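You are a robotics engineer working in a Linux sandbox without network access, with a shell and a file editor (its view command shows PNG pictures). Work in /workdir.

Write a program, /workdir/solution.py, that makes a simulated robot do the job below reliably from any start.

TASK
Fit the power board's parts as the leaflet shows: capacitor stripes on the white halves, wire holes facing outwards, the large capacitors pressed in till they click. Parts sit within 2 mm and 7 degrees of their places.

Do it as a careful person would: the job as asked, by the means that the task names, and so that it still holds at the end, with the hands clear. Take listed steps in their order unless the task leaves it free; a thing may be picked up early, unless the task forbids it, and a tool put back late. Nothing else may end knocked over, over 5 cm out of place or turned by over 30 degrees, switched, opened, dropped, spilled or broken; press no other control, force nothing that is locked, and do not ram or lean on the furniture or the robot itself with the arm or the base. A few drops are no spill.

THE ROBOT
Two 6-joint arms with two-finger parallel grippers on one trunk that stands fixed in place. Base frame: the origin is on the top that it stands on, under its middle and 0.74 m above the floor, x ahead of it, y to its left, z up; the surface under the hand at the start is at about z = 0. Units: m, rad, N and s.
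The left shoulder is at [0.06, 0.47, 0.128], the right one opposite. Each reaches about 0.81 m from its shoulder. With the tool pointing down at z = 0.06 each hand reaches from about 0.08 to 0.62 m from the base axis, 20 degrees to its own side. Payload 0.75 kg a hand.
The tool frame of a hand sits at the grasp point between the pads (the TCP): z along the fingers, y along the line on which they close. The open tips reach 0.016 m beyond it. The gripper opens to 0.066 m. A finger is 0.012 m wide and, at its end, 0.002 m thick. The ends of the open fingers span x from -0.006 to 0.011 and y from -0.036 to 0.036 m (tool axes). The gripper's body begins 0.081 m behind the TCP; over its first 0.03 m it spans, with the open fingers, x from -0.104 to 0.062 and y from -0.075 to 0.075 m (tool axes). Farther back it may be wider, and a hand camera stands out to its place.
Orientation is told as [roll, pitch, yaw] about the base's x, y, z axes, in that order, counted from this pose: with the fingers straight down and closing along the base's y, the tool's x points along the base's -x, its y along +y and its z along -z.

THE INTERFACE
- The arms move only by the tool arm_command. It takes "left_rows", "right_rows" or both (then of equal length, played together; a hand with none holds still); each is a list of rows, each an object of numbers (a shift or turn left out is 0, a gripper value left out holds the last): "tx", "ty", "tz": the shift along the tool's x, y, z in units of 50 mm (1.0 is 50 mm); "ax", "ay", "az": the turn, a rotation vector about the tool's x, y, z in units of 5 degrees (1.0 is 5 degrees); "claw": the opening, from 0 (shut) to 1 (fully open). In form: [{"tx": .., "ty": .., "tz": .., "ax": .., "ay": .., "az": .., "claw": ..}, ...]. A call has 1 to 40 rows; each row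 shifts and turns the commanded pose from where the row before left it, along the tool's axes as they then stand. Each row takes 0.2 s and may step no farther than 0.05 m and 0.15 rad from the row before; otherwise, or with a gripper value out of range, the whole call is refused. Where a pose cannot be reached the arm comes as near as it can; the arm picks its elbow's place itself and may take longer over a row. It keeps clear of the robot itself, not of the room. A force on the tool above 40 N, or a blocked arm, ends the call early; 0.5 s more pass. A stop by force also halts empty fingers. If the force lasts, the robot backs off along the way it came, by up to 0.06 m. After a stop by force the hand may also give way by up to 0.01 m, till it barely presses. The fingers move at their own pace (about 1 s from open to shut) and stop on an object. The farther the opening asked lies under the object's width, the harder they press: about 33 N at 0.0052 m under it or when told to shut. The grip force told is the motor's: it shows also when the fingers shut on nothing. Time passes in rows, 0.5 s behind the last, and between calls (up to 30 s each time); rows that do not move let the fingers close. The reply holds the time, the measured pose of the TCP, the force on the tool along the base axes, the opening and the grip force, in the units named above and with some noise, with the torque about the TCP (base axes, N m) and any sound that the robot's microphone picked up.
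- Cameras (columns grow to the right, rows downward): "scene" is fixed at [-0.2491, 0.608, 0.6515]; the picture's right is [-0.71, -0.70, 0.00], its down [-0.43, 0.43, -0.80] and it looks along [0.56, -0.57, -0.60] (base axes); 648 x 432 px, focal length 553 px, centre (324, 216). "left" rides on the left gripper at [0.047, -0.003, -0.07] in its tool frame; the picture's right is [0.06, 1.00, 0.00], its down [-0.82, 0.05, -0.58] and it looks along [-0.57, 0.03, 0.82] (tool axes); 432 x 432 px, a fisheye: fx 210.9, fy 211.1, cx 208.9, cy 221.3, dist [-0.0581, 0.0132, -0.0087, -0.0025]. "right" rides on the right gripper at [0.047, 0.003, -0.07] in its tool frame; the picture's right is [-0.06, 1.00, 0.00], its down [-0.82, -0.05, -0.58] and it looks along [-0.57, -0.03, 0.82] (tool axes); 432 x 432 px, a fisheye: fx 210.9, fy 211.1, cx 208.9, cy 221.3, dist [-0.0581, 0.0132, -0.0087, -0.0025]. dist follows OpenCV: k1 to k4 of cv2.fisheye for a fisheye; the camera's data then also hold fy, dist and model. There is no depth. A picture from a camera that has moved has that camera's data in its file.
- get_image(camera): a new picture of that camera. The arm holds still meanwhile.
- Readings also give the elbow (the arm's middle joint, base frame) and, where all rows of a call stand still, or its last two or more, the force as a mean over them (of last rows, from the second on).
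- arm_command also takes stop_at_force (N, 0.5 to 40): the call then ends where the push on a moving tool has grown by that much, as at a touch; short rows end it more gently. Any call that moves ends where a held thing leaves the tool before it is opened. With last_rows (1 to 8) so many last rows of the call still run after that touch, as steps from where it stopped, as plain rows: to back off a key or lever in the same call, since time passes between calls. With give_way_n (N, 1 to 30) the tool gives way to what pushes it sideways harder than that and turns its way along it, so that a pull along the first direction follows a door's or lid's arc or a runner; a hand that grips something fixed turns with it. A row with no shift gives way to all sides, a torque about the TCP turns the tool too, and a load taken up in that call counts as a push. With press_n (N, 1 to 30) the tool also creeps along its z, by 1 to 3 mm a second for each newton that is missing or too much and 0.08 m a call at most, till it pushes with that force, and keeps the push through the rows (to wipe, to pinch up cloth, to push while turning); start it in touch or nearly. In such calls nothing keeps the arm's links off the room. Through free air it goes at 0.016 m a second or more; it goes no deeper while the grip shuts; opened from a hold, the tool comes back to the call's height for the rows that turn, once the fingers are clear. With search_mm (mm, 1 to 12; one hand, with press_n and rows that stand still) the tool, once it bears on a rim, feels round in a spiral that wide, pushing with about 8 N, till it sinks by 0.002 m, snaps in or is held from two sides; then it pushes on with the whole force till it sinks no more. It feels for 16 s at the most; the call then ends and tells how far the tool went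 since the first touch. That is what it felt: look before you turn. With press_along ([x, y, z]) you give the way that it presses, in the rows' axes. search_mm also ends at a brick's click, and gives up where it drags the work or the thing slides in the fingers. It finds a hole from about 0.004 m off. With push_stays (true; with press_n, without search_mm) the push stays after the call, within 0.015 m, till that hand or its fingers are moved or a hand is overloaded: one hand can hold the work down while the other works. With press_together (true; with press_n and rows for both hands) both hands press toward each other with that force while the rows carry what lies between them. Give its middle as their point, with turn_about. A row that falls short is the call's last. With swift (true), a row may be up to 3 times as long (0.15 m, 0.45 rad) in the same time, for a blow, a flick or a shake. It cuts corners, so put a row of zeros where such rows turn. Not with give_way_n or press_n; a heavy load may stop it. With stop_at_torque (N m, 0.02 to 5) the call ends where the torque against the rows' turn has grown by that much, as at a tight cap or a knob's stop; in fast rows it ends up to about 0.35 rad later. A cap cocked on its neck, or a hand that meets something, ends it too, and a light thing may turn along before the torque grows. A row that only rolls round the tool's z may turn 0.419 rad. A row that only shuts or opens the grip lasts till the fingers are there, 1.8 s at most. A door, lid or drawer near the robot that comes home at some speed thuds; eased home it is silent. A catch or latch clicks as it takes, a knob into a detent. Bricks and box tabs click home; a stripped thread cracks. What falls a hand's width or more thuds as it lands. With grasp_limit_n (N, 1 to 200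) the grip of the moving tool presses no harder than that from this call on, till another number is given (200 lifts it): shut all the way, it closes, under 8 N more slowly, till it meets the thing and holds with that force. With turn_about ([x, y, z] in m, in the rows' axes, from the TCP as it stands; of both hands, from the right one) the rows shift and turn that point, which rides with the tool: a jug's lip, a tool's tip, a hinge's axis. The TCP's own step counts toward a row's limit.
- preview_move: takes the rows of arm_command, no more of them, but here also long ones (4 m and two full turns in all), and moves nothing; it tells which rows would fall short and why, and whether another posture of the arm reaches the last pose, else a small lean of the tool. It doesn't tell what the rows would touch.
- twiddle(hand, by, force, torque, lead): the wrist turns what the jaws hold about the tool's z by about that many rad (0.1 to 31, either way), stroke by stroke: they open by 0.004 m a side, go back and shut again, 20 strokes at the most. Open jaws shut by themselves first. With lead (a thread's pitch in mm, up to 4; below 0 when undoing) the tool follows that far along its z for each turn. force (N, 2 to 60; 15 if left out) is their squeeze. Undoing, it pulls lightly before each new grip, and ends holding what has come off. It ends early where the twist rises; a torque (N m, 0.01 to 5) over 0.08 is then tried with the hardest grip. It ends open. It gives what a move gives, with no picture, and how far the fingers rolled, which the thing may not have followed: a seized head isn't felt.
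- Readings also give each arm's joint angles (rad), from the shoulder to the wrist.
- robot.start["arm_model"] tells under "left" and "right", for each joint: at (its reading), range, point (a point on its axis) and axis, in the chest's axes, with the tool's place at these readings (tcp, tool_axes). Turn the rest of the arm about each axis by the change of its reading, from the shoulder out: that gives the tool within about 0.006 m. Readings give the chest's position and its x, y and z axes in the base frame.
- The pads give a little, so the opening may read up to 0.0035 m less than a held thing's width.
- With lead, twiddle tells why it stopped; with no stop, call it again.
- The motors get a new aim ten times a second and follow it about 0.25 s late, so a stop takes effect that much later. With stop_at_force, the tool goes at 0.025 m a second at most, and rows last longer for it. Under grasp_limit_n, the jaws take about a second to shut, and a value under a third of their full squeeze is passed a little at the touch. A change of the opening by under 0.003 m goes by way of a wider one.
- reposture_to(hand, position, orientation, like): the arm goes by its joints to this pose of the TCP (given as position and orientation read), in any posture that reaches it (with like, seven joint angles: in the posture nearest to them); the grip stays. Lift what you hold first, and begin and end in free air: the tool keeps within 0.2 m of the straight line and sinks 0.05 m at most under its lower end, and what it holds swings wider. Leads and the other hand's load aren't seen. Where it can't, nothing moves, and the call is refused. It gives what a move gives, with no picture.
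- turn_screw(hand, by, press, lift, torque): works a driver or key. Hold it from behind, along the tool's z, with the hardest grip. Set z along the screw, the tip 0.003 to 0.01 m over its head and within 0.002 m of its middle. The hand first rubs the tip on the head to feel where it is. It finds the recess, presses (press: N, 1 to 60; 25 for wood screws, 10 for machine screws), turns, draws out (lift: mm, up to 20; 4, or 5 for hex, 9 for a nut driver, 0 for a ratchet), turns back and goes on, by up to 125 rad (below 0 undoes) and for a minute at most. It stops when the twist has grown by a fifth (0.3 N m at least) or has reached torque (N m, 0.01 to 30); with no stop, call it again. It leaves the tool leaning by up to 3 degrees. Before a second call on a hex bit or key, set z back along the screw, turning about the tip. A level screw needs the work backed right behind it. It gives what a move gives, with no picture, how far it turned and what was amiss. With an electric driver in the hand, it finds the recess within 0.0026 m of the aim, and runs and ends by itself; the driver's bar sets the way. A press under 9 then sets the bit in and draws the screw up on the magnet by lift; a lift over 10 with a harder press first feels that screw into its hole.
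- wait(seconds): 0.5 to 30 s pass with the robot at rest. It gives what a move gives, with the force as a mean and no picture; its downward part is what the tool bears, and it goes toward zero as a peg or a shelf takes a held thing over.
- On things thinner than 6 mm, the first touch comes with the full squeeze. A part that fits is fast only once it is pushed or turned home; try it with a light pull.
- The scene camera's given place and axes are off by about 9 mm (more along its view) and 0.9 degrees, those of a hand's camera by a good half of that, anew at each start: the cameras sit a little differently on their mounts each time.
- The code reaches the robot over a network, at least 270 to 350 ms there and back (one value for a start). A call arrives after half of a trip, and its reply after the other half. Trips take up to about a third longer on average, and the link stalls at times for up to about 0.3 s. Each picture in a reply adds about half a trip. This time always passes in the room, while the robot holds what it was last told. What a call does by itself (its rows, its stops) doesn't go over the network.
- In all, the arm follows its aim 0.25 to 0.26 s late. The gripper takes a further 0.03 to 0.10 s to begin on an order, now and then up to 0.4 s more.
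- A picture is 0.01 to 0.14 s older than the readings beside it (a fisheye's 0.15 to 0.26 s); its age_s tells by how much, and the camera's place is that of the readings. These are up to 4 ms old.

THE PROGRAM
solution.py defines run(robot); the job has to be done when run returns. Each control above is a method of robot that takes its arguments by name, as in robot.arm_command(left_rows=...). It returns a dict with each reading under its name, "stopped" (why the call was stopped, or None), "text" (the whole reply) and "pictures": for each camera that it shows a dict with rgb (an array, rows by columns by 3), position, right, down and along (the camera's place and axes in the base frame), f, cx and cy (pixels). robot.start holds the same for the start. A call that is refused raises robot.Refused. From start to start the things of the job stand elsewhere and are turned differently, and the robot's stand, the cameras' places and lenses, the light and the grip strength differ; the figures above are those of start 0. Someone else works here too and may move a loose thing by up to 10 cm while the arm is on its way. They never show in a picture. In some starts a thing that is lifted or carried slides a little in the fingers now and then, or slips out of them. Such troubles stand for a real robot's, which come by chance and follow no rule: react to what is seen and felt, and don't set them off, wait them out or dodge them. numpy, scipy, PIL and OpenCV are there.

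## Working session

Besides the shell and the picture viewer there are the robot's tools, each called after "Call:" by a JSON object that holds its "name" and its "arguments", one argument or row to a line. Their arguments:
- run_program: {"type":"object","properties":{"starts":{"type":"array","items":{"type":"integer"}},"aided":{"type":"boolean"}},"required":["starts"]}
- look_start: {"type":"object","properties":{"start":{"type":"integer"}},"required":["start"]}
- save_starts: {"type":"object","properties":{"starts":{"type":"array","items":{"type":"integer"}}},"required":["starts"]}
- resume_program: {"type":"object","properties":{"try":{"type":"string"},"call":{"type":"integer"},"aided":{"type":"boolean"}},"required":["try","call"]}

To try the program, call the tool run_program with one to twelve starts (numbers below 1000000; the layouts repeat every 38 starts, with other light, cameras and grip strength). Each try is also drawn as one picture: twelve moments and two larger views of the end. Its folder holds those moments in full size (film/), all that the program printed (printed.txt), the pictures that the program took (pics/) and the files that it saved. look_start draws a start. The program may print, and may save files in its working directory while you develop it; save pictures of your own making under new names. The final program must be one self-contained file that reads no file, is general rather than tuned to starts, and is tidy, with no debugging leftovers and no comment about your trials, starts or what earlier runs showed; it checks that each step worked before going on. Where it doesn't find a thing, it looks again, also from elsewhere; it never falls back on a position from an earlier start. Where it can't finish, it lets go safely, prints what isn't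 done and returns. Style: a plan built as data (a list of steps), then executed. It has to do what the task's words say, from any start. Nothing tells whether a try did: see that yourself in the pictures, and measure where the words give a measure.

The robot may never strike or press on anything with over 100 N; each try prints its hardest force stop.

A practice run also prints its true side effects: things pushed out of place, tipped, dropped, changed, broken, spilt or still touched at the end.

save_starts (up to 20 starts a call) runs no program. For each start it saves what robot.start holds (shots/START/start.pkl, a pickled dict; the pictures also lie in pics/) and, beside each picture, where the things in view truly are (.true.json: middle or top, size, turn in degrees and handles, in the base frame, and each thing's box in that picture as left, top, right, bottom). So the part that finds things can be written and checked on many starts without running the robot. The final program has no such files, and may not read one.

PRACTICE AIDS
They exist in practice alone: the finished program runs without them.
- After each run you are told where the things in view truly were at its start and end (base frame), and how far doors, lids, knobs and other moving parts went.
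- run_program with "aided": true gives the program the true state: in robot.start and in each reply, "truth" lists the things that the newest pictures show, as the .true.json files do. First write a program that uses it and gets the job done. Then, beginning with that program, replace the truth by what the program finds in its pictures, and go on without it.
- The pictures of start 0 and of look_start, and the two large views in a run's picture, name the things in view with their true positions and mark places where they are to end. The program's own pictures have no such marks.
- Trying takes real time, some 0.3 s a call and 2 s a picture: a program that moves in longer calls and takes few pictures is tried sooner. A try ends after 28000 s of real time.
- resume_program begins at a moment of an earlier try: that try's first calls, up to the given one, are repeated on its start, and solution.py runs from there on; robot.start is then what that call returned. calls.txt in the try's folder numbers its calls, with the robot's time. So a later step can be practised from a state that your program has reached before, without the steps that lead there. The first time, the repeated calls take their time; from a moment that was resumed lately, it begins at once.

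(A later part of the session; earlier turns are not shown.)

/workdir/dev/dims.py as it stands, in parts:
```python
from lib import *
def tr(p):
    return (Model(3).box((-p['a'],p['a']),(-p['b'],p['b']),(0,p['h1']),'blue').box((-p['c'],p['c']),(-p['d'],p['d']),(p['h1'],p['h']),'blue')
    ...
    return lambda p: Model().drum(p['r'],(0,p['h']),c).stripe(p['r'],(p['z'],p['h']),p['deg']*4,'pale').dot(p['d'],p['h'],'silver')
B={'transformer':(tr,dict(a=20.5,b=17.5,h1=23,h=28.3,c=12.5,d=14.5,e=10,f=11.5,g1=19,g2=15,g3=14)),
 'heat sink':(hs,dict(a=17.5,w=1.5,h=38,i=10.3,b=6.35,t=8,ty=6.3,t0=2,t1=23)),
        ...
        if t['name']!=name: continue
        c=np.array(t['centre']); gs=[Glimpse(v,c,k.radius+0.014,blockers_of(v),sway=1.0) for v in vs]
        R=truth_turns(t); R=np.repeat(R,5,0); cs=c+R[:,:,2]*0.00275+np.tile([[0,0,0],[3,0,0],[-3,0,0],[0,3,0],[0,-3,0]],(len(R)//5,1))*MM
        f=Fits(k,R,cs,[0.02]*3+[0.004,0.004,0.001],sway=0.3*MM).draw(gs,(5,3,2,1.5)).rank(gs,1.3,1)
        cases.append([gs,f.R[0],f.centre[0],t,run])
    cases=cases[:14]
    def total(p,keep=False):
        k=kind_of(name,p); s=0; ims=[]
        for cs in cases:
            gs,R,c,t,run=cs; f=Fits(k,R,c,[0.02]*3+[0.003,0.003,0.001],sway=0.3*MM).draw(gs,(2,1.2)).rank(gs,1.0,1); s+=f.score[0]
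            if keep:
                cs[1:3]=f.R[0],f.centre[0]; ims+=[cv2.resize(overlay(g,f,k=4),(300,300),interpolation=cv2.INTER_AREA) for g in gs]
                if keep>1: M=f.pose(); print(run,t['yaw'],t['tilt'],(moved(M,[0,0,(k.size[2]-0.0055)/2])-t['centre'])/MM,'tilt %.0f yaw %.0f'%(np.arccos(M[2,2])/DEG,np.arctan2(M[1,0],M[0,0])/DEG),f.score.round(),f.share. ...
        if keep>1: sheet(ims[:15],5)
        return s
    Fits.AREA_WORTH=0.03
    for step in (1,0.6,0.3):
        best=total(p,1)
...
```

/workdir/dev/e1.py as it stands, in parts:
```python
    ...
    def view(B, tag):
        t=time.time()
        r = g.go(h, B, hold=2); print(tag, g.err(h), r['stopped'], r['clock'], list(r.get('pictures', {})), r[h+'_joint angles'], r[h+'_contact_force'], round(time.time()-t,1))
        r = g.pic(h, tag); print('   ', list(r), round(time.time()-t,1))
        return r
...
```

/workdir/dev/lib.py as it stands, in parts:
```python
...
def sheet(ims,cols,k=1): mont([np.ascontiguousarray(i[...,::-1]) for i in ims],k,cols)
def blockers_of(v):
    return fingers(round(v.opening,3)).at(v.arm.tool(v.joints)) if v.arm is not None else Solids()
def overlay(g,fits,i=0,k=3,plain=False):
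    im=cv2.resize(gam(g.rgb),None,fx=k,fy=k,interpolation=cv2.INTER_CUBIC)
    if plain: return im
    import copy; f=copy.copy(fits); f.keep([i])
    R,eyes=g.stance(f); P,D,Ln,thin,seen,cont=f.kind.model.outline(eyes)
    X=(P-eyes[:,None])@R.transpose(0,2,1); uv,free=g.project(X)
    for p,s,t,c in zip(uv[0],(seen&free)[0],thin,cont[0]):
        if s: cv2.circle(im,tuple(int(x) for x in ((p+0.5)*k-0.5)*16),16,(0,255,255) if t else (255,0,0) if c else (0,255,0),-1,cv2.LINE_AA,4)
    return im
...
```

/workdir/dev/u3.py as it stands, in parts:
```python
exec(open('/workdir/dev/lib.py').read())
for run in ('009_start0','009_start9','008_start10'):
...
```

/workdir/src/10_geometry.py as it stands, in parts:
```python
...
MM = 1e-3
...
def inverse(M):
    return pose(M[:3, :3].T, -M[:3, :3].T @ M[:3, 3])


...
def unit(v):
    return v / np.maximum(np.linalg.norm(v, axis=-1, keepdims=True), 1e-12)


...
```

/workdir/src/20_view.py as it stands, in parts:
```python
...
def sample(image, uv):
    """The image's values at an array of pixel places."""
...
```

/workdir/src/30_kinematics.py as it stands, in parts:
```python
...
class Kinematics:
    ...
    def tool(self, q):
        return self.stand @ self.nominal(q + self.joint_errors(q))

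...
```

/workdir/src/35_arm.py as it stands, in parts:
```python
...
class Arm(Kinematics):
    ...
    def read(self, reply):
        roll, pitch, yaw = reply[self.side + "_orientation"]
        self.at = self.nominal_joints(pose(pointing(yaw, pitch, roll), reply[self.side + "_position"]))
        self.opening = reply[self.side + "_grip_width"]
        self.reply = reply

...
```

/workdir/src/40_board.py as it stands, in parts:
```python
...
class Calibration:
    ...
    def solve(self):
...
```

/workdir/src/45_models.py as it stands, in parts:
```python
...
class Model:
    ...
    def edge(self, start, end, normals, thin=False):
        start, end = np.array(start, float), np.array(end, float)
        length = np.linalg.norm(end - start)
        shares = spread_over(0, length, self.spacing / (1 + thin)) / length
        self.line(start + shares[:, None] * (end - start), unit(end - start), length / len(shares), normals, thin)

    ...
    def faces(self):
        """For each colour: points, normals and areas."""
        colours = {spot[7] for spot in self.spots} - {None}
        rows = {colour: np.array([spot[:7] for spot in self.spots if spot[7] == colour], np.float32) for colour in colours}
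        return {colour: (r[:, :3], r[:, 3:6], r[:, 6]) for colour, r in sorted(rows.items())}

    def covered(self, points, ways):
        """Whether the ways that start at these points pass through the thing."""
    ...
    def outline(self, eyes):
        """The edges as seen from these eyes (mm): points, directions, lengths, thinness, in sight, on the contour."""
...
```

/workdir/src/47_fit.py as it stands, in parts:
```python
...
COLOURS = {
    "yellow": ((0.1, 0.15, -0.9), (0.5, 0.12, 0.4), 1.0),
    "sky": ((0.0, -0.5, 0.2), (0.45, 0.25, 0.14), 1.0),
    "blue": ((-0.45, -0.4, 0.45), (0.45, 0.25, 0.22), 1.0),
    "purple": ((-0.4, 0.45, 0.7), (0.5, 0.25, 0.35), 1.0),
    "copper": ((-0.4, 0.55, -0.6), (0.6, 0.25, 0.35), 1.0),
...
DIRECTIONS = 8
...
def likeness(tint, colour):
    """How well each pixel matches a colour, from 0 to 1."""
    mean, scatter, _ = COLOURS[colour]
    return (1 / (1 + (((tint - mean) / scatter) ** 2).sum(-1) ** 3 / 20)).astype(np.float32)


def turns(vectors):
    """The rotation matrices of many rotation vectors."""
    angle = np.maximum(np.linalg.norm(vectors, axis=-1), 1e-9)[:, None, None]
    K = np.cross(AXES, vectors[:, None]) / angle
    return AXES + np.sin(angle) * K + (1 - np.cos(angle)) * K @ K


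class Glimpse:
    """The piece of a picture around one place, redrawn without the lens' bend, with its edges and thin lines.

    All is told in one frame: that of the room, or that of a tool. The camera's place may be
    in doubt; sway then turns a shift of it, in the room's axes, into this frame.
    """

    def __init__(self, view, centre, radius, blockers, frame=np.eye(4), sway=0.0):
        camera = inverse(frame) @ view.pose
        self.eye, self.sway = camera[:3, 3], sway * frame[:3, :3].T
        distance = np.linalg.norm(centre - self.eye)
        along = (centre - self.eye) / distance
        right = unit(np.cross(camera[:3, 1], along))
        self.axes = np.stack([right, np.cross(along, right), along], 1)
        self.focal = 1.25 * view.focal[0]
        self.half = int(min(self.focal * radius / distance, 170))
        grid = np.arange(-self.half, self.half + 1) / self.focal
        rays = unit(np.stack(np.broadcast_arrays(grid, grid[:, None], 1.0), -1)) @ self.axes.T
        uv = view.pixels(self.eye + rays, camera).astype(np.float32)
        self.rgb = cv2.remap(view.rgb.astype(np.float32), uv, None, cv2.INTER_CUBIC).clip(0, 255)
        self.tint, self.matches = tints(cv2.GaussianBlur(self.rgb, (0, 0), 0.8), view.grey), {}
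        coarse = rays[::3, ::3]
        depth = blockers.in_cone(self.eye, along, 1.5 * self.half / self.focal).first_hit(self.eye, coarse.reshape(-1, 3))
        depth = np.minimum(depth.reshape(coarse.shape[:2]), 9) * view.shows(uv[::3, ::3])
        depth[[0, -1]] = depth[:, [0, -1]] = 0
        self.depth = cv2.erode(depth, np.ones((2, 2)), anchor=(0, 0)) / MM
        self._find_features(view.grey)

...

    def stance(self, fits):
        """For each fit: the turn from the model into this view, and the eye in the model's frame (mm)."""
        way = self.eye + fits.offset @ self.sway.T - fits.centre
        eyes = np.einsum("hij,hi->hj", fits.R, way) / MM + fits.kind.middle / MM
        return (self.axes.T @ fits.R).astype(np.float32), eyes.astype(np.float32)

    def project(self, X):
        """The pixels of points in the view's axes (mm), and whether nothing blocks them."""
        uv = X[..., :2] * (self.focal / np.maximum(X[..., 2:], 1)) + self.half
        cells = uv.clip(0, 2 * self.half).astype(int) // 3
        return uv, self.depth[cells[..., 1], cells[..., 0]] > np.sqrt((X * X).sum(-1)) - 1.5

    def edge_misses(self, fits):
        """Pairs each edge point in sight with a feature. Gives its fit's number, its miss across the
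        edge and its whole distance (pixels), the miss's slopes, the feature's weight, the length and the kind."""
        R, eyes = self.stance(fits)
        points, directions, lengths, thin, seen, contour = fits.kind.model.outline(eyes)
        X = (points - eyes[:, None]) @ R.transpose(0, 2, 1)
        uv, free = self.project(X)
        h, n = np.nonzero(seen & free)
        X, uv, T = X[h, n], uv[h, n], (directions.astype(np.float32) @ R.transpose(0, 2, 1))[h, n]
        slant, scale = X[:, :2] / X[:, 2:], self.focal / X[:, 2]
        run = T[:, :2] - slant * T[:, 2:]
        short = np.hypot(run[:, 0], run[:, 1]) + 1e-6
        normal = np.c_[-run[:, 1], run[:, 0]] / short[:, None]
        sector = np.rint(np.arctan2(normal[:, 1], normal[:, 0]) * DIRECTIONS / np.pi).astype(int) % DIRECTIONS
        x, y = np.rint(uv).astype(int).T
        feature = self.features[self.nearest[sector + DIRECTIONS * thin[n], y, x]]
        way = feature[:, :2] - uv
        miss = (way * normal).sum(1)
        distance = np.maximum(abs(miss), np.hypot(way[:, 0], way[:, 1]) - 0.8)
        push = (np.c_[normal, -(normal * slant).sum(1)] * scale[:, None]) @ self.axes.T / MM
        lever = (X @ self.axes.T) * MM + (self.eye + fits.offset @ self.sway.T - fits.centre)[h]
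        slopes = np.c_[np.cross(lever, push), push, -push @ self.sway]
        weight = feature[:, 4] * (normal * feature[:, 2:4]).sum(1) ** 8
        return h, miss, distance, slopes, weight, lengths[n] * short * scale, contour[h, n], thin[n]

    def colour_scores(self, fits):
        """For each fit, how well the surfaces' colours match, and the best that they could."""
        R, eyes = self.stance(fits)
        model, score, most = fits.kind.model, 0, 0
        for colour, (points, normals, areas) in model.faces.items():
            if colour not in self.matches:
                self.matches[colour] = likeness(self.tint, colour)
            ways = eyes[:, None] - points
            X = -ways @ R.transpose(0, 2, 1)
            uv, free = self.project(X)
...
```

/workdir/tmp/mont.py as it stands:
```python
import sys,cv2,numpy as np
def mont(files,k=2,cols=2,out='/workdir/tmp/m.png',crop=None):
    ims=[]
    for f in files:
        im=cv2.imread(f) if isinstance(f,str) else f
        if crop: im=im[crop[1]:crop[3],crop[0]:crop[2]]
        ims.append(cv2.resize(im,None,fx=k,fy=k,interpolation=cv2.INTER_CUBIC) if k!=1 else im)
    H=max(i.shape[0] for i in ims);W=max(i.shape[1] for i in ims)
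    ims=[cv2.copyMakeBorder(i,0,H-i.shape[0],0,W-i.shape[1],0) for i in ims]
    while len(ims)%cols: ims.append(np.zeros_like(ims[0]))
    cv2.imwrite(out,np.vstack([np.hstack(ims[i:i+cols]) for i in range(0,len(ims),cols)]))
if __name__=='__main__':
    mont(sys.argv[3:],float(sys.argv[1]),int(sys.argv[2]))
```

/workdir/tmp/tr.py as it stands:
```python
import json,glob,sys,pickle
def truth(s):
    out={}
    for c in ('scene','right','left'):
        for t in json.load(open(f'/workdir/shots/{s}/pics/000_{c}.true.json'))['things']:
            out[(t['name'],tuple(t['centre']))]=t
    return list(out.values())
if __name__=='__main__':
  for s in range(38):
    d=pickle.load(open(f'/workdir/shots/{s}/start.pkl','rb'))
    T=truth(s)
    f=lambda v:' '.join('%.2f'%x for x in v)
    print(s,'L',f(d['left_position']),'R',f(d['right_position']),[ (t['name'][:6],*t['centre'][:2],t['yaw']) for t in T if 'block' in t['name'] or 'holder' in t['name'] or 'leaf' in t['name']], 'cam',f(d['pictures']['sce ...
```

View /workdir/tmp/m.png

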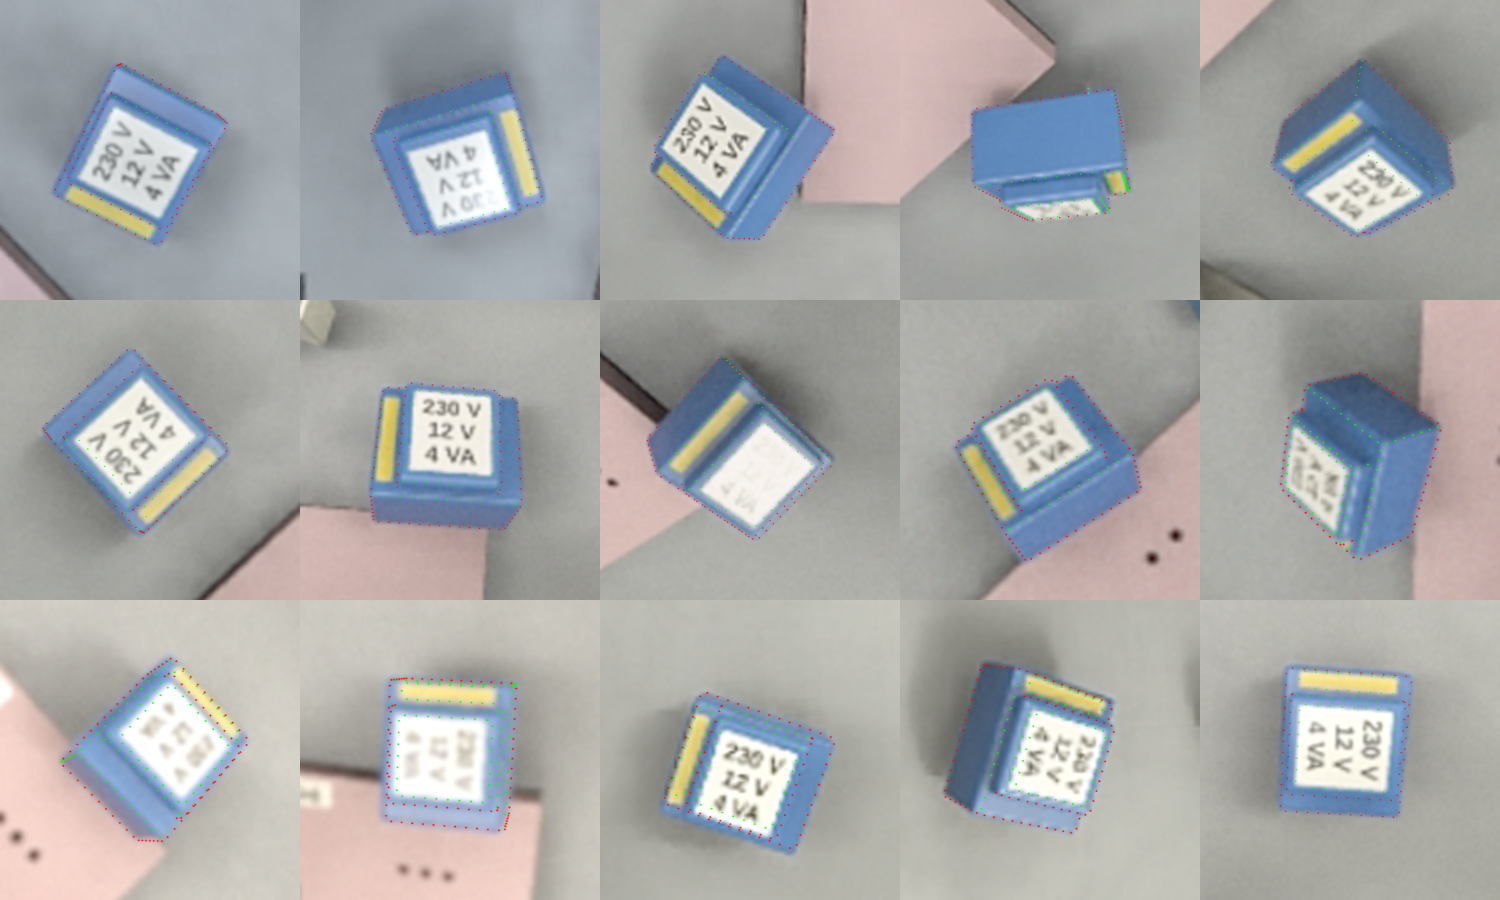

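```bash
cd /workdir; python - <<'E'
p='src/47_fit.py'; s=open(p).read()
a=s.index('class Glimpse:')
head=s[:a]
body='''class Glimpse:
    """The piece of a picture around one place, redrawn without the lens' bend, with its edges and thin lines.

    All is told in one frame: that of the room, or that of a tool. The picture may have slid
    by about `slide`. If it is `swayed`, its camera shares an unknown shift with other glimpses.
    """

    def __init__(self, view, centre, radius, blockers, slide, frame=np.eye(4), swayed=False):
        camera = inverse(frame) @ view.pose
        self.eye, self.sway = camera[:3, 3], swayed * frame[:3, :3].T
        distance = np.linalg.norm(centre - self.eye)
        along = (centre - self.eye) / distance
        right = unit(np.cross(camera[:3, 1], along))
        self.axes = np.stack([right, np.cross(along, right), along], 1)
        self.focal, self.slide = 1.25 * view.focal[0], slide
        self.half = int(min(self.focal * radius / distance, 170))
'''
b=s.index('        grid = np.arange(-self.half, self.half + 1) / self.focal')
c=s.index('    def stance(self, fits):')
body+=s[b:c]
body+='''    def project(self, X):
        """The pixels of points in the view's axes (mm), and whether nothing blocks them."""
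        uv = X[..., :2] * (self.focal / np.maximum(X[..., 2:], 1)) + self.half
        cells = uv.clip(0, 2 * self.half).astype(int) // 3
        return uv, self.depth[cells[..., 1], cells[..., 0]] > np.sqrt((X * X).sum(-1)) - 1.5

    def edge_misses(self, model, R, eyes):
        """Pairs each edge point in sight with a feature, for the model's turns into this view and the eye's
        places in the model's frame. Gives its fit's number, its miss across the edge and its whole distance
        (pixels), its place, the miss's slope, the feature's weight, the length and the kind of edge."""
        points, directions, lengths, thin, seen, contour = model.outline(eyes)
        X = (points - eyes[:, None]) @ R.transpose(0, 2, 1)
        uv, free = self.project(X)
        h, n = np.nonzero(seen & free)
        X, uv, T = X[h, n], uv[h, n], (directions.astype(np.float32) @ R.transpose(0, 2, 1))[h, n]
        slant, scale = X[:, :2] / X[:, 2:], self.focal / X[:, 2]
        run = T[:, :2] - slant * T[:, 2:]
        short = np.hypot(run[:, 0], run[:, 1]) + 1e-6
        normal = np.c_[-run[:, 1], run[:, 0]] / short[:, None]
        sector = np.rint(np.arctan2(normal[:, 1], normal[:, 0]) * DIRECTIONS / np.pi).astype(int) % DIRECTIONS
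        x, y = np.rint(uv).astype(int).T
        feature = self.features[self.nearest[sector + DIRECTIONS * thin[n], y, x]]
        way = feature[:, :2] - uv
        miss = (way * normal).sum(1)
        distance = np.maximum(abs(miss), np.hypot(way[:, 0], way[:, 1]) - 0.8)
        slope = np.c_[normal, -(normal * slant).sum(1)] * scale[:, None] / MM
        weight = feature[:, 4] * (normal * feature[:, 2:4]).sum(1) ** 8
        return h, miss, distance, X * MM, slope, weight, lengths[n] * short * scale, contour[h, n], thin[n]

    def colour_scores(self, model, R, eyes):
        """For each fit, how well the surfaces' colours match, and the best that they could."""
        score, most = 0, 0
        for colour, (points, normals, areas) in model.faces.items():
            if colour not in self.matches:
                self.matches[colour] = likeness(self.tint, colour)
            ways = eyes[:, None] - points
            X = -ways @ R.transpose(0, 2, 1)
            uv, free = self.project(X)
            area = areas * np.maximum((ways * normals).sum(-1), 0) * self.focal ** 2 / np.maximum(X[..., 2], 1) ** 3
            area *= free & ~model.covered(points, ways)
            telling = COLOURS[colour][2]
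            score += (area * (sample(self.matches[colour], uv) * (1 + telling) - 1)).sum(1)
            most += area.sum(1) * telling
        return score, most


class Fits:
    """Many guesses at one part's pose, which are drawn towards the edges in some glimpses.

    A guess has these unknowns: a turn and a shift, the cameras' common sway, and each picture's slide.
    """

    AREA_WORTH = 0.12
    PIN_WORTH = 2.0

    def __init__(self, kind, glimpses, R, centre, doubt, sway=3 * MM):
        """Doubt tells how far the turns about and the shifts along the frame's axes may be off."""
        self.kind, self.glimpses, self.R = kind, glimpses, np.array(R, float).reshape(-1, 3, 3)
        count = len(self.R)
        others = np.r_[[sway] * 3, np.repeat([glimpse.slide for glimpse in glimpses], 2)]
        self.firmness = np.c_[np.broadcast_to(doubt, (count, 6)), np.tile(others, (count, 1))] ** -2.0
        self.centre, self.strayed = np.broadcast_to(centre, (count, 3)).copy(), np.zeros_like(self.firmness)
        self.bonus, self.score, self.share = np.zeros((3, count))

    def keep(self, index):
        for name in ("R", "centre", "firmness", "strayed", "bonus", "score", "share"):
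            setattr(self, name, getattr(self, name)[index])
        return self

    def vary(self, changes):
        """Replaces each guess by copies of it that are turned in their own axes."""
        count = len(self.R)
        self.keep(np.repeat(np.arange(count), len(changes)))
        self.R = self.R @ np.tile(changes, (count, 1, 1))
        return self

    def pose(self, i=0):
        return pose(self.R[i], self.centre[i] - self.R[i] @ self.kind.middle)

    def stance(self, number):
        """The guesses as one glimpse sees them: model, turns and the eye's places in the model's frame (mm)."""
        glimpse, slid = self.glimpses[number], self.strayed[:, 9 + 2 * number:11 + 2 * number]
        way = glimpse.eye + self.strayed[:, 6:9] @ glimpse.sway.T - slid @ glimpse.axes[:, :2].T - self.centre
        eyes = (np.einsum("hij,hi->hj", self.R, way) + self.kind.middle) / MM
        return self.kind.model, (glimpse.axes.T @ self.R).astype(np.float32), eyes.astype(np.float32)

    def draw(self, *reaches):
        """One step for each reach: the distance in pixels up to which a feature pulls."""
        count, size = self.strayed.shape
        damping = np.diag(np.r_[[0.25] * 3, [0.006] * (size - 3)] ** -2.0)
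        for reach in reaches:
            A, b = self.firmness[:, :, None] * np.eye(size), -self.firmness * self.strayed
            for number, glimpse in enumerate(self.glimpses):
                model, R, eyes = self.stance(number)
                h, miss, distance, X, slope, weight, length, contour, thin = glimpse.edge_misses(model, R, eyes)
                middles = np.einsum("hij,hj->hi", R, self.kind.middle - eyes * MM)
                push, twist = slope @ glimpse.axes.T, np.cross(X - middles[h], slope) @ glimpse.axes.T
                weight = weight * length * (0.5 + 0.5 * contour + thin) / (1 + (distance / reach) ** 2) ** 2
                rows = np.zeros((count, np.bincount(h, minlength=1).max() + 1, 12))
                rows[h, np.arange(len(h)) - np.searchsorted(h, h)] = (
                    np.c_[twist, push, -push @ glimpse.sway, slope[:, :2], miss] * (np.sqrt(weight / 6) / max(reach / 2, 0.6))[:, None])
                product, used = rows.transpose(0, 2, 1) @ rows, np.r_[:9, 9 + 2 * number:11 + 2 * number]
                A[:, used[:, None], used] += product[:, :11, :11]
                b[:, used] += product[:, :11, 11]
            step = np.linalg.solve(A + damping, b[..., None])[..., 0]
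            self.R, self.centre, self.strayed = turns(step[:, :3]) @ self.R, self.centre + step[:, 3:6], self.strayed + step
        return self

    def rank(self, reach, count):
        """Scores the guesses and keeps that many of the best, leaving out those that are alike."""
        score, most = self.bonus - (self.firmness * self.strayed ** 2).sum(1), 1e-6
        for number, glimpse in enumerate(self.glimpses):
            h, _, distance, _, _, weight, length, contour, thin = glimpse.edge_misses(*self.stance(number))
            length = length * np.where(thin, self.PIN_WORTH, 1)
            found, expected = weight * np.exp(-(distance / reach) ** 2), np.where(contour, 0.35, 0.2)
            colours, best = glimpse.colour_scores(*self.stance(number))
            score = score + np.bincount(h, length * (found - expected), len(score)) + self.AREA_WORTH * colours
            most = most + np.bincount(h, length * (1 - expected), len(score)) + self.AREA_WORTH * best
        self.score, self.share, kept = score, score / most, []
        for i in np.argsort(-score):
            turned, away = np.einsum("hij,ij->h", self.R[kept], self.R[i]), abs(self.centre[kept] - self.centre[i])
            if not ((turned > 2.98) & (away.max(1, initial=0) < 0.002)).any():
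                kept.append(i)
            if len(kept) == count:
                break
        return self.keep(kept)
'''
open(p,'w').write(head+body)
p='dev/lib.py'; s=open(p).read()
s=s.replace("def overlay(g,fits,i=0,k=3,plain=False):\n","def overlay(fits,n,i=0,k=3,plain=False):\n    g=fits.glimpses[n]\n").replace("R,eyes=g.stance(f);","_,R,eyes=f.stance(n);").replace("*16),16,","*16),int(6*k),")
open(p,'w').write(s)
p='dev/dims.py'; s=open(p).read()
s=s.replace("blockers_of(v),sway=1.0)","blockers_of(v),1.5*MM)").replace("Fits(k,R,cs,[0.02]*3+[0.004,0.004,0.001],sway=0.3*MM).draw(gs,(5,3,2,1.5)).rank(gs,1.3,1)","Fits(k,gs,R,cs,[0.01]*3+[0.004,0.004,0.0007]).draw(5,3,2,1.5).rank(1.3,1)")
s=s.replace("cases.append([gs,f.R[0],f.centre[0],t,run])","cases.append([f,t,run])")
s=s.replace("gs,R,c,t,run=cs; f=Fits(k,R,c,[0.02]*3+[0.003,0.003,0.001],sway=0.3*MM).draw(gs,(2,1.2)).rank(gs,1.0,1); s+=f.score[0]","f,t,run=cs; f=copy.copy(f); f.kind=k; f.draw(2,1.2).rank(1.0,1); s+=f.score[0]")
s=s.replace("cs[1:3]=f.R[0],f.centre[0]; ims+=[cv2.resize(overlay(g,f,k=4),(300,300),interpolation=cv2.INTER_AREA) for g in gs]","cs[0]=f; ims+=[cv2.resize(overlay(f,n,k=4),(260,260),interpolation=cv2.INTER_AREA) for n in range(len(f.glimpses))]")
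s=s.replace("f.share.round(2))","f.share.round(2),f.strayed[0,9:]/MM)").replace("sheet(ims[:15],5)","sheet(ims[:18],6)").replace("from lib import *","from lib import *\nimport copy").replace("k.radius+0.014","k.radius+0.011")
s=s.replace("dict(a=20.5,b=17.5,h1=23,h=28.3,c=12.5,d=14.5,e=10,f=11.5,g1=19,g2=15,g3=14)","dict(a=20.3,b=17,h1=22,h=28,c=13.2,d=14.8,e=11,f=12.5,g1=19.3,g2=15,g3=13.5)").replace("for step in (1,0.6,0.3):","for step in (0.8,0.4,0.2):")
open(p,'w').write(s)
E
cd dev; python dims.py transformer; python dims.py 'heat sink'
```

```text
5473 {'a': 19.5, 'b': 17, 'h1': 22, 'h': 28, 'c': 13.2, 'd': 14.8, 'e': 11, 'f': 12.5, 'g1': 19.3, 'g2': 15, 'g3': 13.5}
5569 {'a': 19.9, 'b': 17, 'h1': 22, 'h': 28, 'c': 13.2, 'd': 14.8, 'e': 11, 'f': 12.5, 'g1': 19.3, 'g2': 15, 'g3': 13.5}
5742 {'a': 19.7, 'b': 17, 'h1': 21.8, 'h': 27.8, 'c': 13.4, 'd': 15.0, 'e': 10.8, 'f': 12.3, 'g1': 19.3, 'g2': 15, 'g3': 13.3}
7 -160.0 0 [ 2.561 -2.014  0.171] tilt 0 yaw -160 [926.] [0.59] [ 0.247 -0.089  0.541 -0.629]
11 -120.0 33 [ 2.869 -0.493 -0.166] tilt 34 yaw -120 [809.] [0.59] [ 0.334  0.154  0.086 -0.286]
21 1.0 0 [ 4.42   1.482 -0.425] tilt 0 yaw 1 [880.] [0.57] [ 0.313 -0.517 -0.027  0.32 ]
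22 89.0 24 [ 3.005 -0.932 -0.777] tilt 23 yaw 89 [901.] [0.58] [-0.159 -0.072 -0.191 -0.303]
23 -101.0 28 [-2.633  4.36   0.441] tilt 29 yaw -101 [428.] [0.36] [ 0.112  0.512 -0.052 -0.471]
25 2.0 13 [-0.558  0.722  1.386] tilt 13 yaw 2 [483.] [0.39] [ 0.059  0.123 -0.399  0.779]
4 74.0 0 [ 5.294 -0.097 -0.406] tilt 0 yaw 74 [528.] [0.46] [ 0.494 -1.249 -1.157 -0.396]
36 -2.0 0 [-2.999 -2.062 -0.466] tilt 1 yaw -2 [787.] [0.52] [ 0.067 -0.032  0.08  -0.074]
3867 {'a': 17.5, 'w': 1.5, 'h': 37.2, 'i': 10.3, 'b': 6.3, 't': 8.8, 'ty': 6.3, 't0': 2.8, 't1': 22.2}
3973 {'a': 17.1, 'w': 1.9, 'h': 37.2, 'i': 10.3, 'b': 6.3, 't': 8.8, 'ty': 6.3, 't0': 2.4, 't1': 22.6}
4097 {'a': 17.3, 'w': 1.7, 'h': 37.4, 'i': 10.1, 'b': 6.1, 't': 9.0, 'ty': 6.3, 't0': 2.4, 't1': 22.4}
7 93.0 90 [ 2.235 -1.972 -0.812] tilt 90 yaw 93 [743.] [0.42] [-0.42   0.795 -0.572 -1.117]
11 0.0 90 [ 1.797 -0.292 -0.758] tilt 90 yaw 0 [263.] [0.16] [-0.077 -0.592 -1.171 -0.905]
21 -174.0 90 [0.839 5.026 0.038] tilt 90 yaw -174 [363.] [0.23] [ 0.23  -0.174 -0.802 -0.004]
22 -95.0 90 [ 0.766 -2.943  0.043] tilt 90 yaw -96 [834.] [0.51] [-0.434  0.379 -0.971 -0.466]
23 92.0 90 [ 2.473  2.775 -0.593] tilt 90 yaw 92 [553.] [0.32] [ 0.269 -0.066  0.401 -1.013]
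25 0.0 44 [-1.287  0.292 -0.464] tilt 44 yaw -0 [396.] [0.2] [ 0.117 -0.554  0.125  0.078]
4 6.0 0 [ 2.427 -0.663  0.122] tilt 1 yaw 6 [390.] [0.28] [-0.157  0.003  0.02  -0.018]
36 0.0 90 [ 1.175 -0.119 -0.215] tilt 90 yaw 0 [554.] [0.32] [-0.298 -0.601  0.33  -1.161]
```

View /workdir/tmp/m.png

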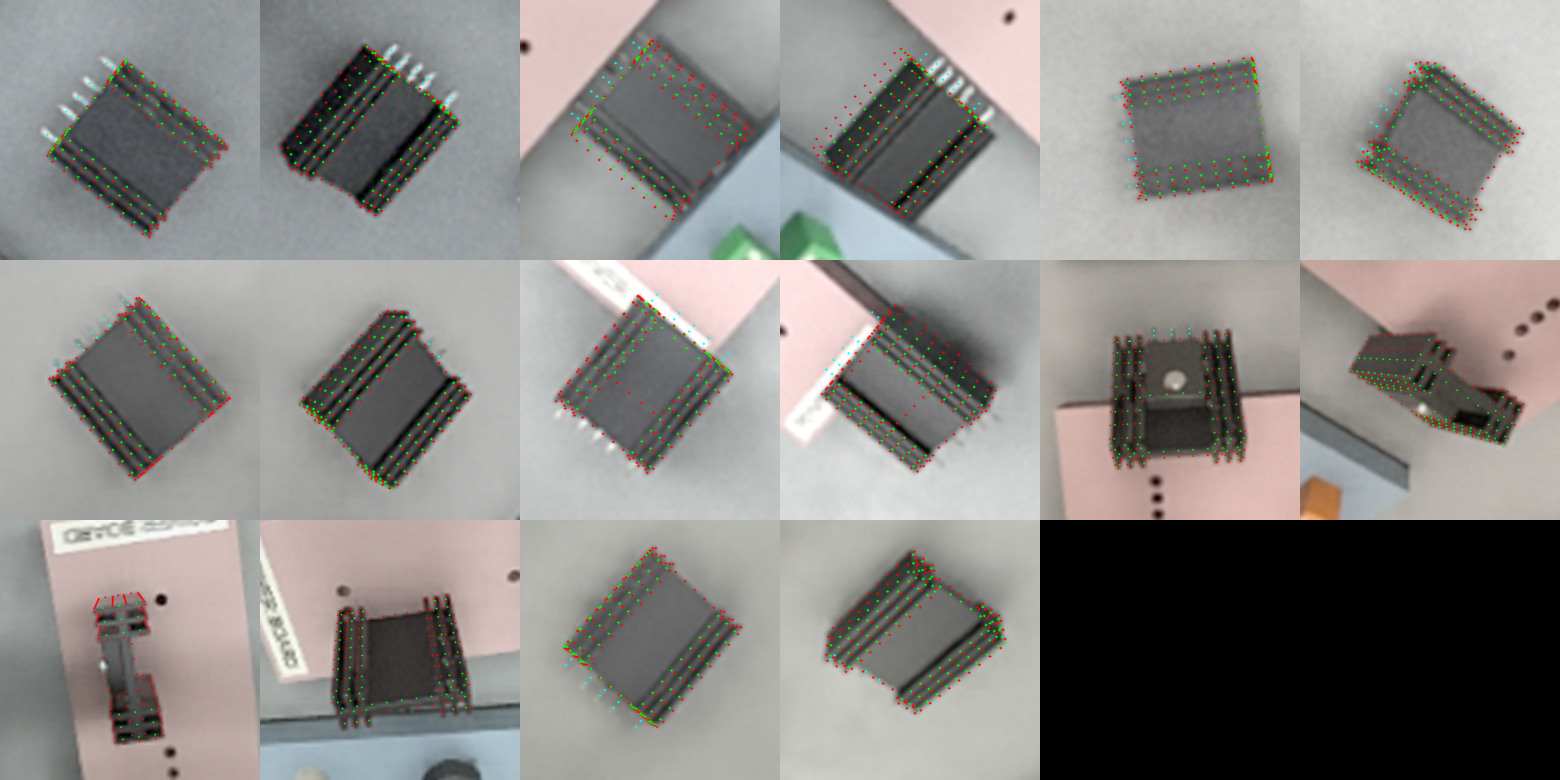

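```bash
cd /workdir/dev; (python dims.py 'film capacitor' | sed -n 3p; python dims.py 'buzzer' | sed -n 3,20p; cp ../tmp/m.png ../tmp/m_b.png;  python dims.py 'choke' | sed -n 3,20p; cp ../tmp/m.png ../tmp/m_c.png; python dims.py 'screw terminal' | sed -n 3,20p;cp ../tmp/m.png ../tmp/m_t.png; python -c "
import cv2,numpy as np
cv2.imwrite('../tmp/m.png',np.vstack([cv2.imread('../tmp/m_b.png')[:260],cv2.imread('../tmp/m_c.png')[:260],cv2.imread('../tmp/m_t.png')[:520]]))")
```

```text
1722 {'a': 13.0, 'b': 4.3, 'h': 18.9}
938 {'r': 8.8, 'h': 13.1, 'd': 1.5}
7 -57.0 0 [ 2.557 -2.013 -0.074] tilt 0 yaw -57 [156.] [0.71] [-0.41   0.086 -0.309 -0.601]
11 -135.0 0 [ 4.552 -0.18   0.042] tilt 0 yaw -135 [145.] [0.7] [-0.095  0.09  -0.183 -0.886]
21 -14.0 0 [3.182 3.129 0.366] tilt 0 yaw -14 [200.] [0.68] [-0.405  0.48   0.139 -0.275]
22 103.0 0 [-3.139  4.752  0.045] tilt 0 yaw 103 [-141.] [-0.46] [ 0.473 -0.408 -0.015  0.693]
23 1.0 0 [-2.505  2.864 -0.345] tilt 0 yaw 1 [128.] [0.57] [-0.125 -0.348  0.099  0.218]
25 32.0 0 [ 1.193  1.905 -0.004] tilt 0 yaw 32 [116.] [0.53] [ 1.256 -0.405  0.164 -0.218]
4 163.0 0 [ 4.341 -1.143  0.136] tilt 0 yaw 163 [157.] [0.73] [-0.338 -0.316  0.129 -0.002]
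36 11.0 0 [ 2.628 -2.348 -0.343] tilt 0 yaw 11 [177.] [0.78] [ 0.398 -0.129  0.048 -0.036]
2172 {'r': 9.8, 'c': 9.8, 'h0': 3.8, 'h1': 19.3, 'h': 21.9}
7 136.0 0 [ 2.935 -2.361 -0.481] tilt 0 yaw 136 [283.] [0.59] [-0.255  0.379 -0.053 -0.629]
11 -156.0 0 [ 2.886 -0.975  0.117] tilt 0 yaw -156 [349.] [0.51] [-0.074 -0.247  0.201 -0.304]
21 5.0 0 [ 1.522  1.296 -0.287] tilt 0 yaw 5 [275.] [0.41] [ 0.134 -0.298 -0.092 -0.896]
22 -73.0 90 [ 2.429 -1.028 -0.219] tilt 89 yaw -158 [169.] [0.27] [ 0.297 -0.15   0.09   0.435]
23 177.0 90 [-2.311  2.482 -0.464] tilt 89 yaw 177 [128.] [0.27] [ 0.503  0.735  0.112 -0.98 ]
25 -58.0 0 [ 0.55   0.854 -0.157] tilt 1 yaw -58 [356.] [0.55] [ 1.423  0.101  0.303 -1.256]
4 -165.0 0 [ 5.217 -0.988 -0.005] tilt 0 yaw -165 [290.] [0.59] [ 0.261 -0.038  0.046 -0.043]
36 97.0 0 [-0.808 -4.828 -0.39 ] tilt 0 yaw 97 [322.] [0.48] [ 0.392 -0.341  0.634  0.23 ]
3135 {'a': 11.4, 'b': 5.8, 'h': 16.5, 'd': 6.3, 'w': 1.7, 'z0': 2.8, 'z1': 9.6}
7 110.0 90 [ 3.449 -1.821  0.019] tilt 90 yaw 110 [255.] [0.59] [-0.125  0.044 -0.439 -0.233]
7 -55.0 90 [ 3.022 -2.543 -0.059] tilt 90 yaw -55 [301.] [0.7] [0.23  0.041 0.133 0.186]
11 -9.0 90 [ 3.569 -0.809 -0.191] tilt 90 yaw -9 [241.] [0.56] [-0.388 -0.085  0.017 -0.139]
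11 150.0 90 [ 3.448 -1.999  0.134] tilt 90 yaw 150 [211.] [0.64] [-0.074 -0.177  0.118 -0.122]
21 -81.0 90 [ 3.143  3.356 -0.267] tilt 90 yaw -81 [198.] [0.35] [-1.332  0.198 -0.851 -0.492]
21 -32.0 90 [ 3.021  3.156 -0.723] tilt 90 yaw -32 [248.] [0.54] [ 0.757  0.259 -0.252  0.039]
22 124.0 90 [ 2.771 -2.644 -0.19 ] tilt 90 yaw 124 [252.] [0.56] [ 0.305 -0.008  0.207  0.301]
22 -6.0 90 [ 1.877 -2.007  0.155] tilt 90 yaw -6 [231.] [0.43] [ 0.494 -0.207  0.001  0.261]
23 126.0 90 [-2.298  3.573 -0.427] tilt 90 yaw 126 [84.] [0.27] [ 1.214 -1.046 -0.866 -1.449]
23 -101.0 90 [2.39  1.905 0.041] tilt 90 yaw -101 [177.] [0.35] [-0.158  0.039 -0.263  0.095]
25 103.0 90 [-0.373  0.192  0.261] tilt 90 yaw 103 [199.] [0.34] [ 0.515  0.357  0.743 -0.32 ]
25 -157.0 90 [-0.125  1.472  0.53 ] tilt 90 yaw -157 [276.] [0.47] [-0.196  0.366  0.673  0.308]
4 -65.0 90 [ 4.633  0.156 -0.261] tilt 90 yaw -65 [224.] [0.63] [-0.115  0.113  0.146  0.103]
4 -170.0 90 [ 4.027 -1.075 -0.189] tilt 90 yaw -170 [238.] [0.53] [-0.159 -0.219  0.28   0.114]
```

View /workdir/tmp/m.png

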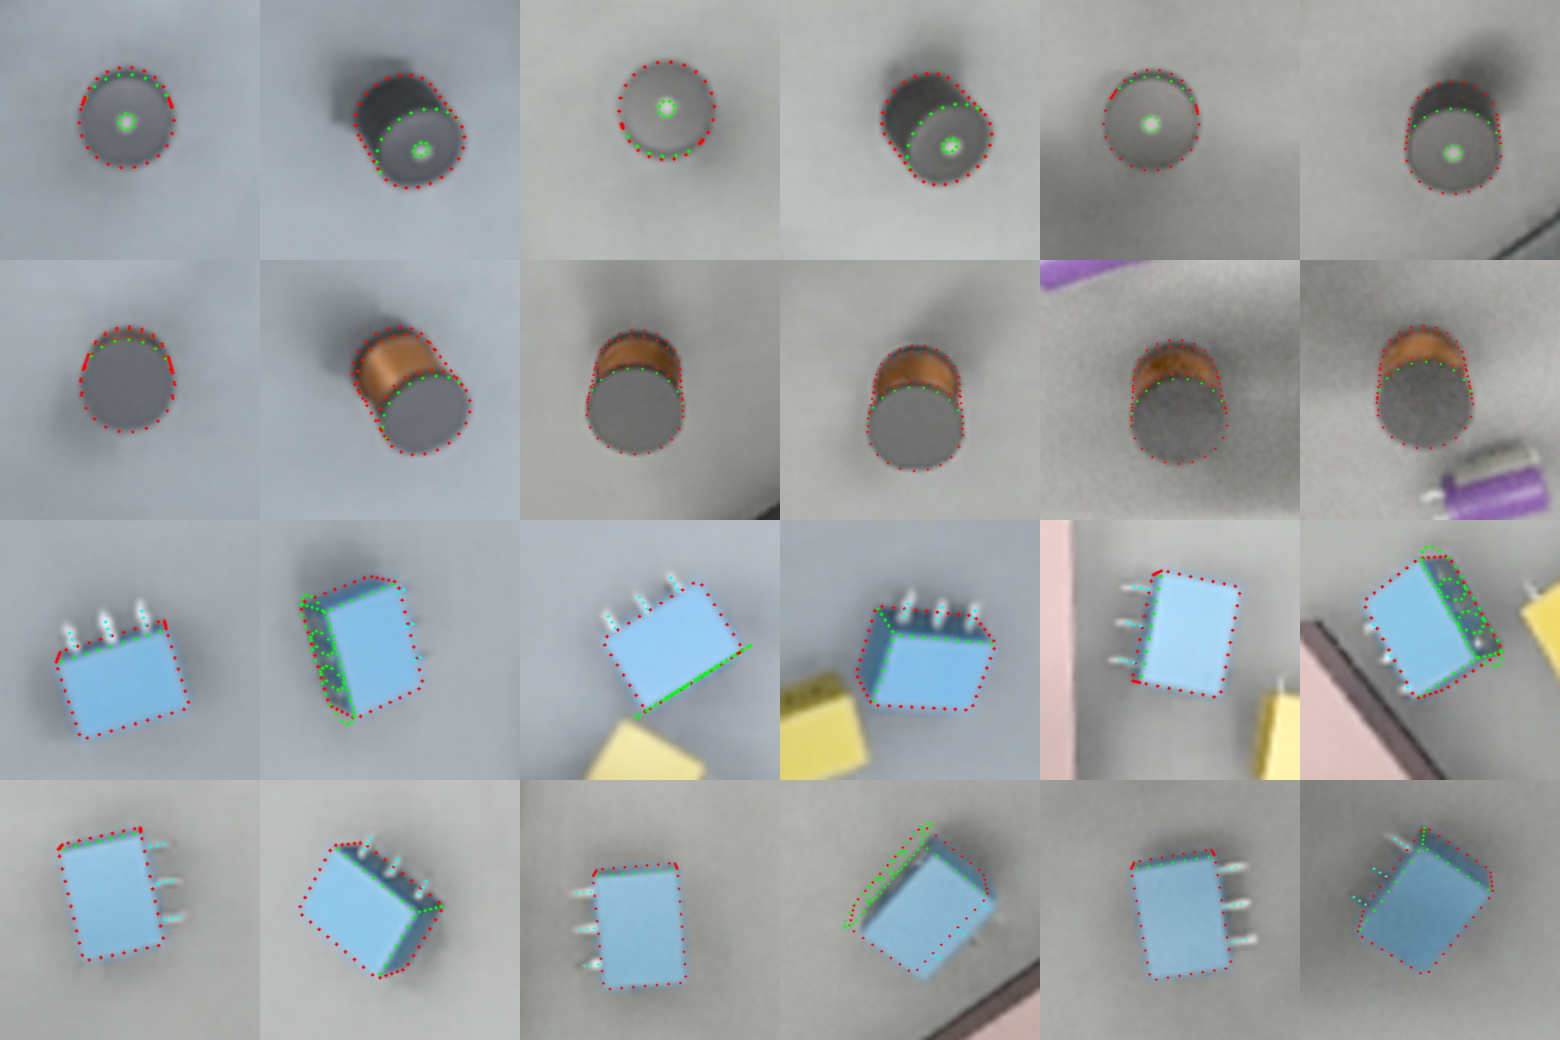

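```bash
cd /workdir/dev; (python dims.py 'power relay' | sed -n 3p; cp ../tmp/m.png ../tmp/m_b.png;  python dims.py 'small capacitor' | sed -n 3p; cp ../tmp/m.png ../tmp/m_c.png; python dims.py 'large capacitor' | sed -n 3p;cp ../tmp/m.png ../tmp/m_t.png; python -c "
import cv2,numpy as np
cv2.imwrite('../tmp/m.png',np.vstack([cv2.imread('../tmp/m_b.png')[:520],cv2.imread('../tmp/m_c.png')[:260],cv2.imread('../tmp/m_t.png')[:520]]))")
```

```text
3578 {'a': 6.5, 'b': 14.5, 'h': 24.5, 'c': 5.2, 'y0': 9, 'y1': 12.6}
2300 {'r': 7.6, 'h': 24.5, 'z': 3.2, 'deg': 6.3, 'd': 7.8}
3405 {'r': 12.1, 'h': 39.5, 'z': 4.0, 'deg': 8.5, 'd': 8.7}
```

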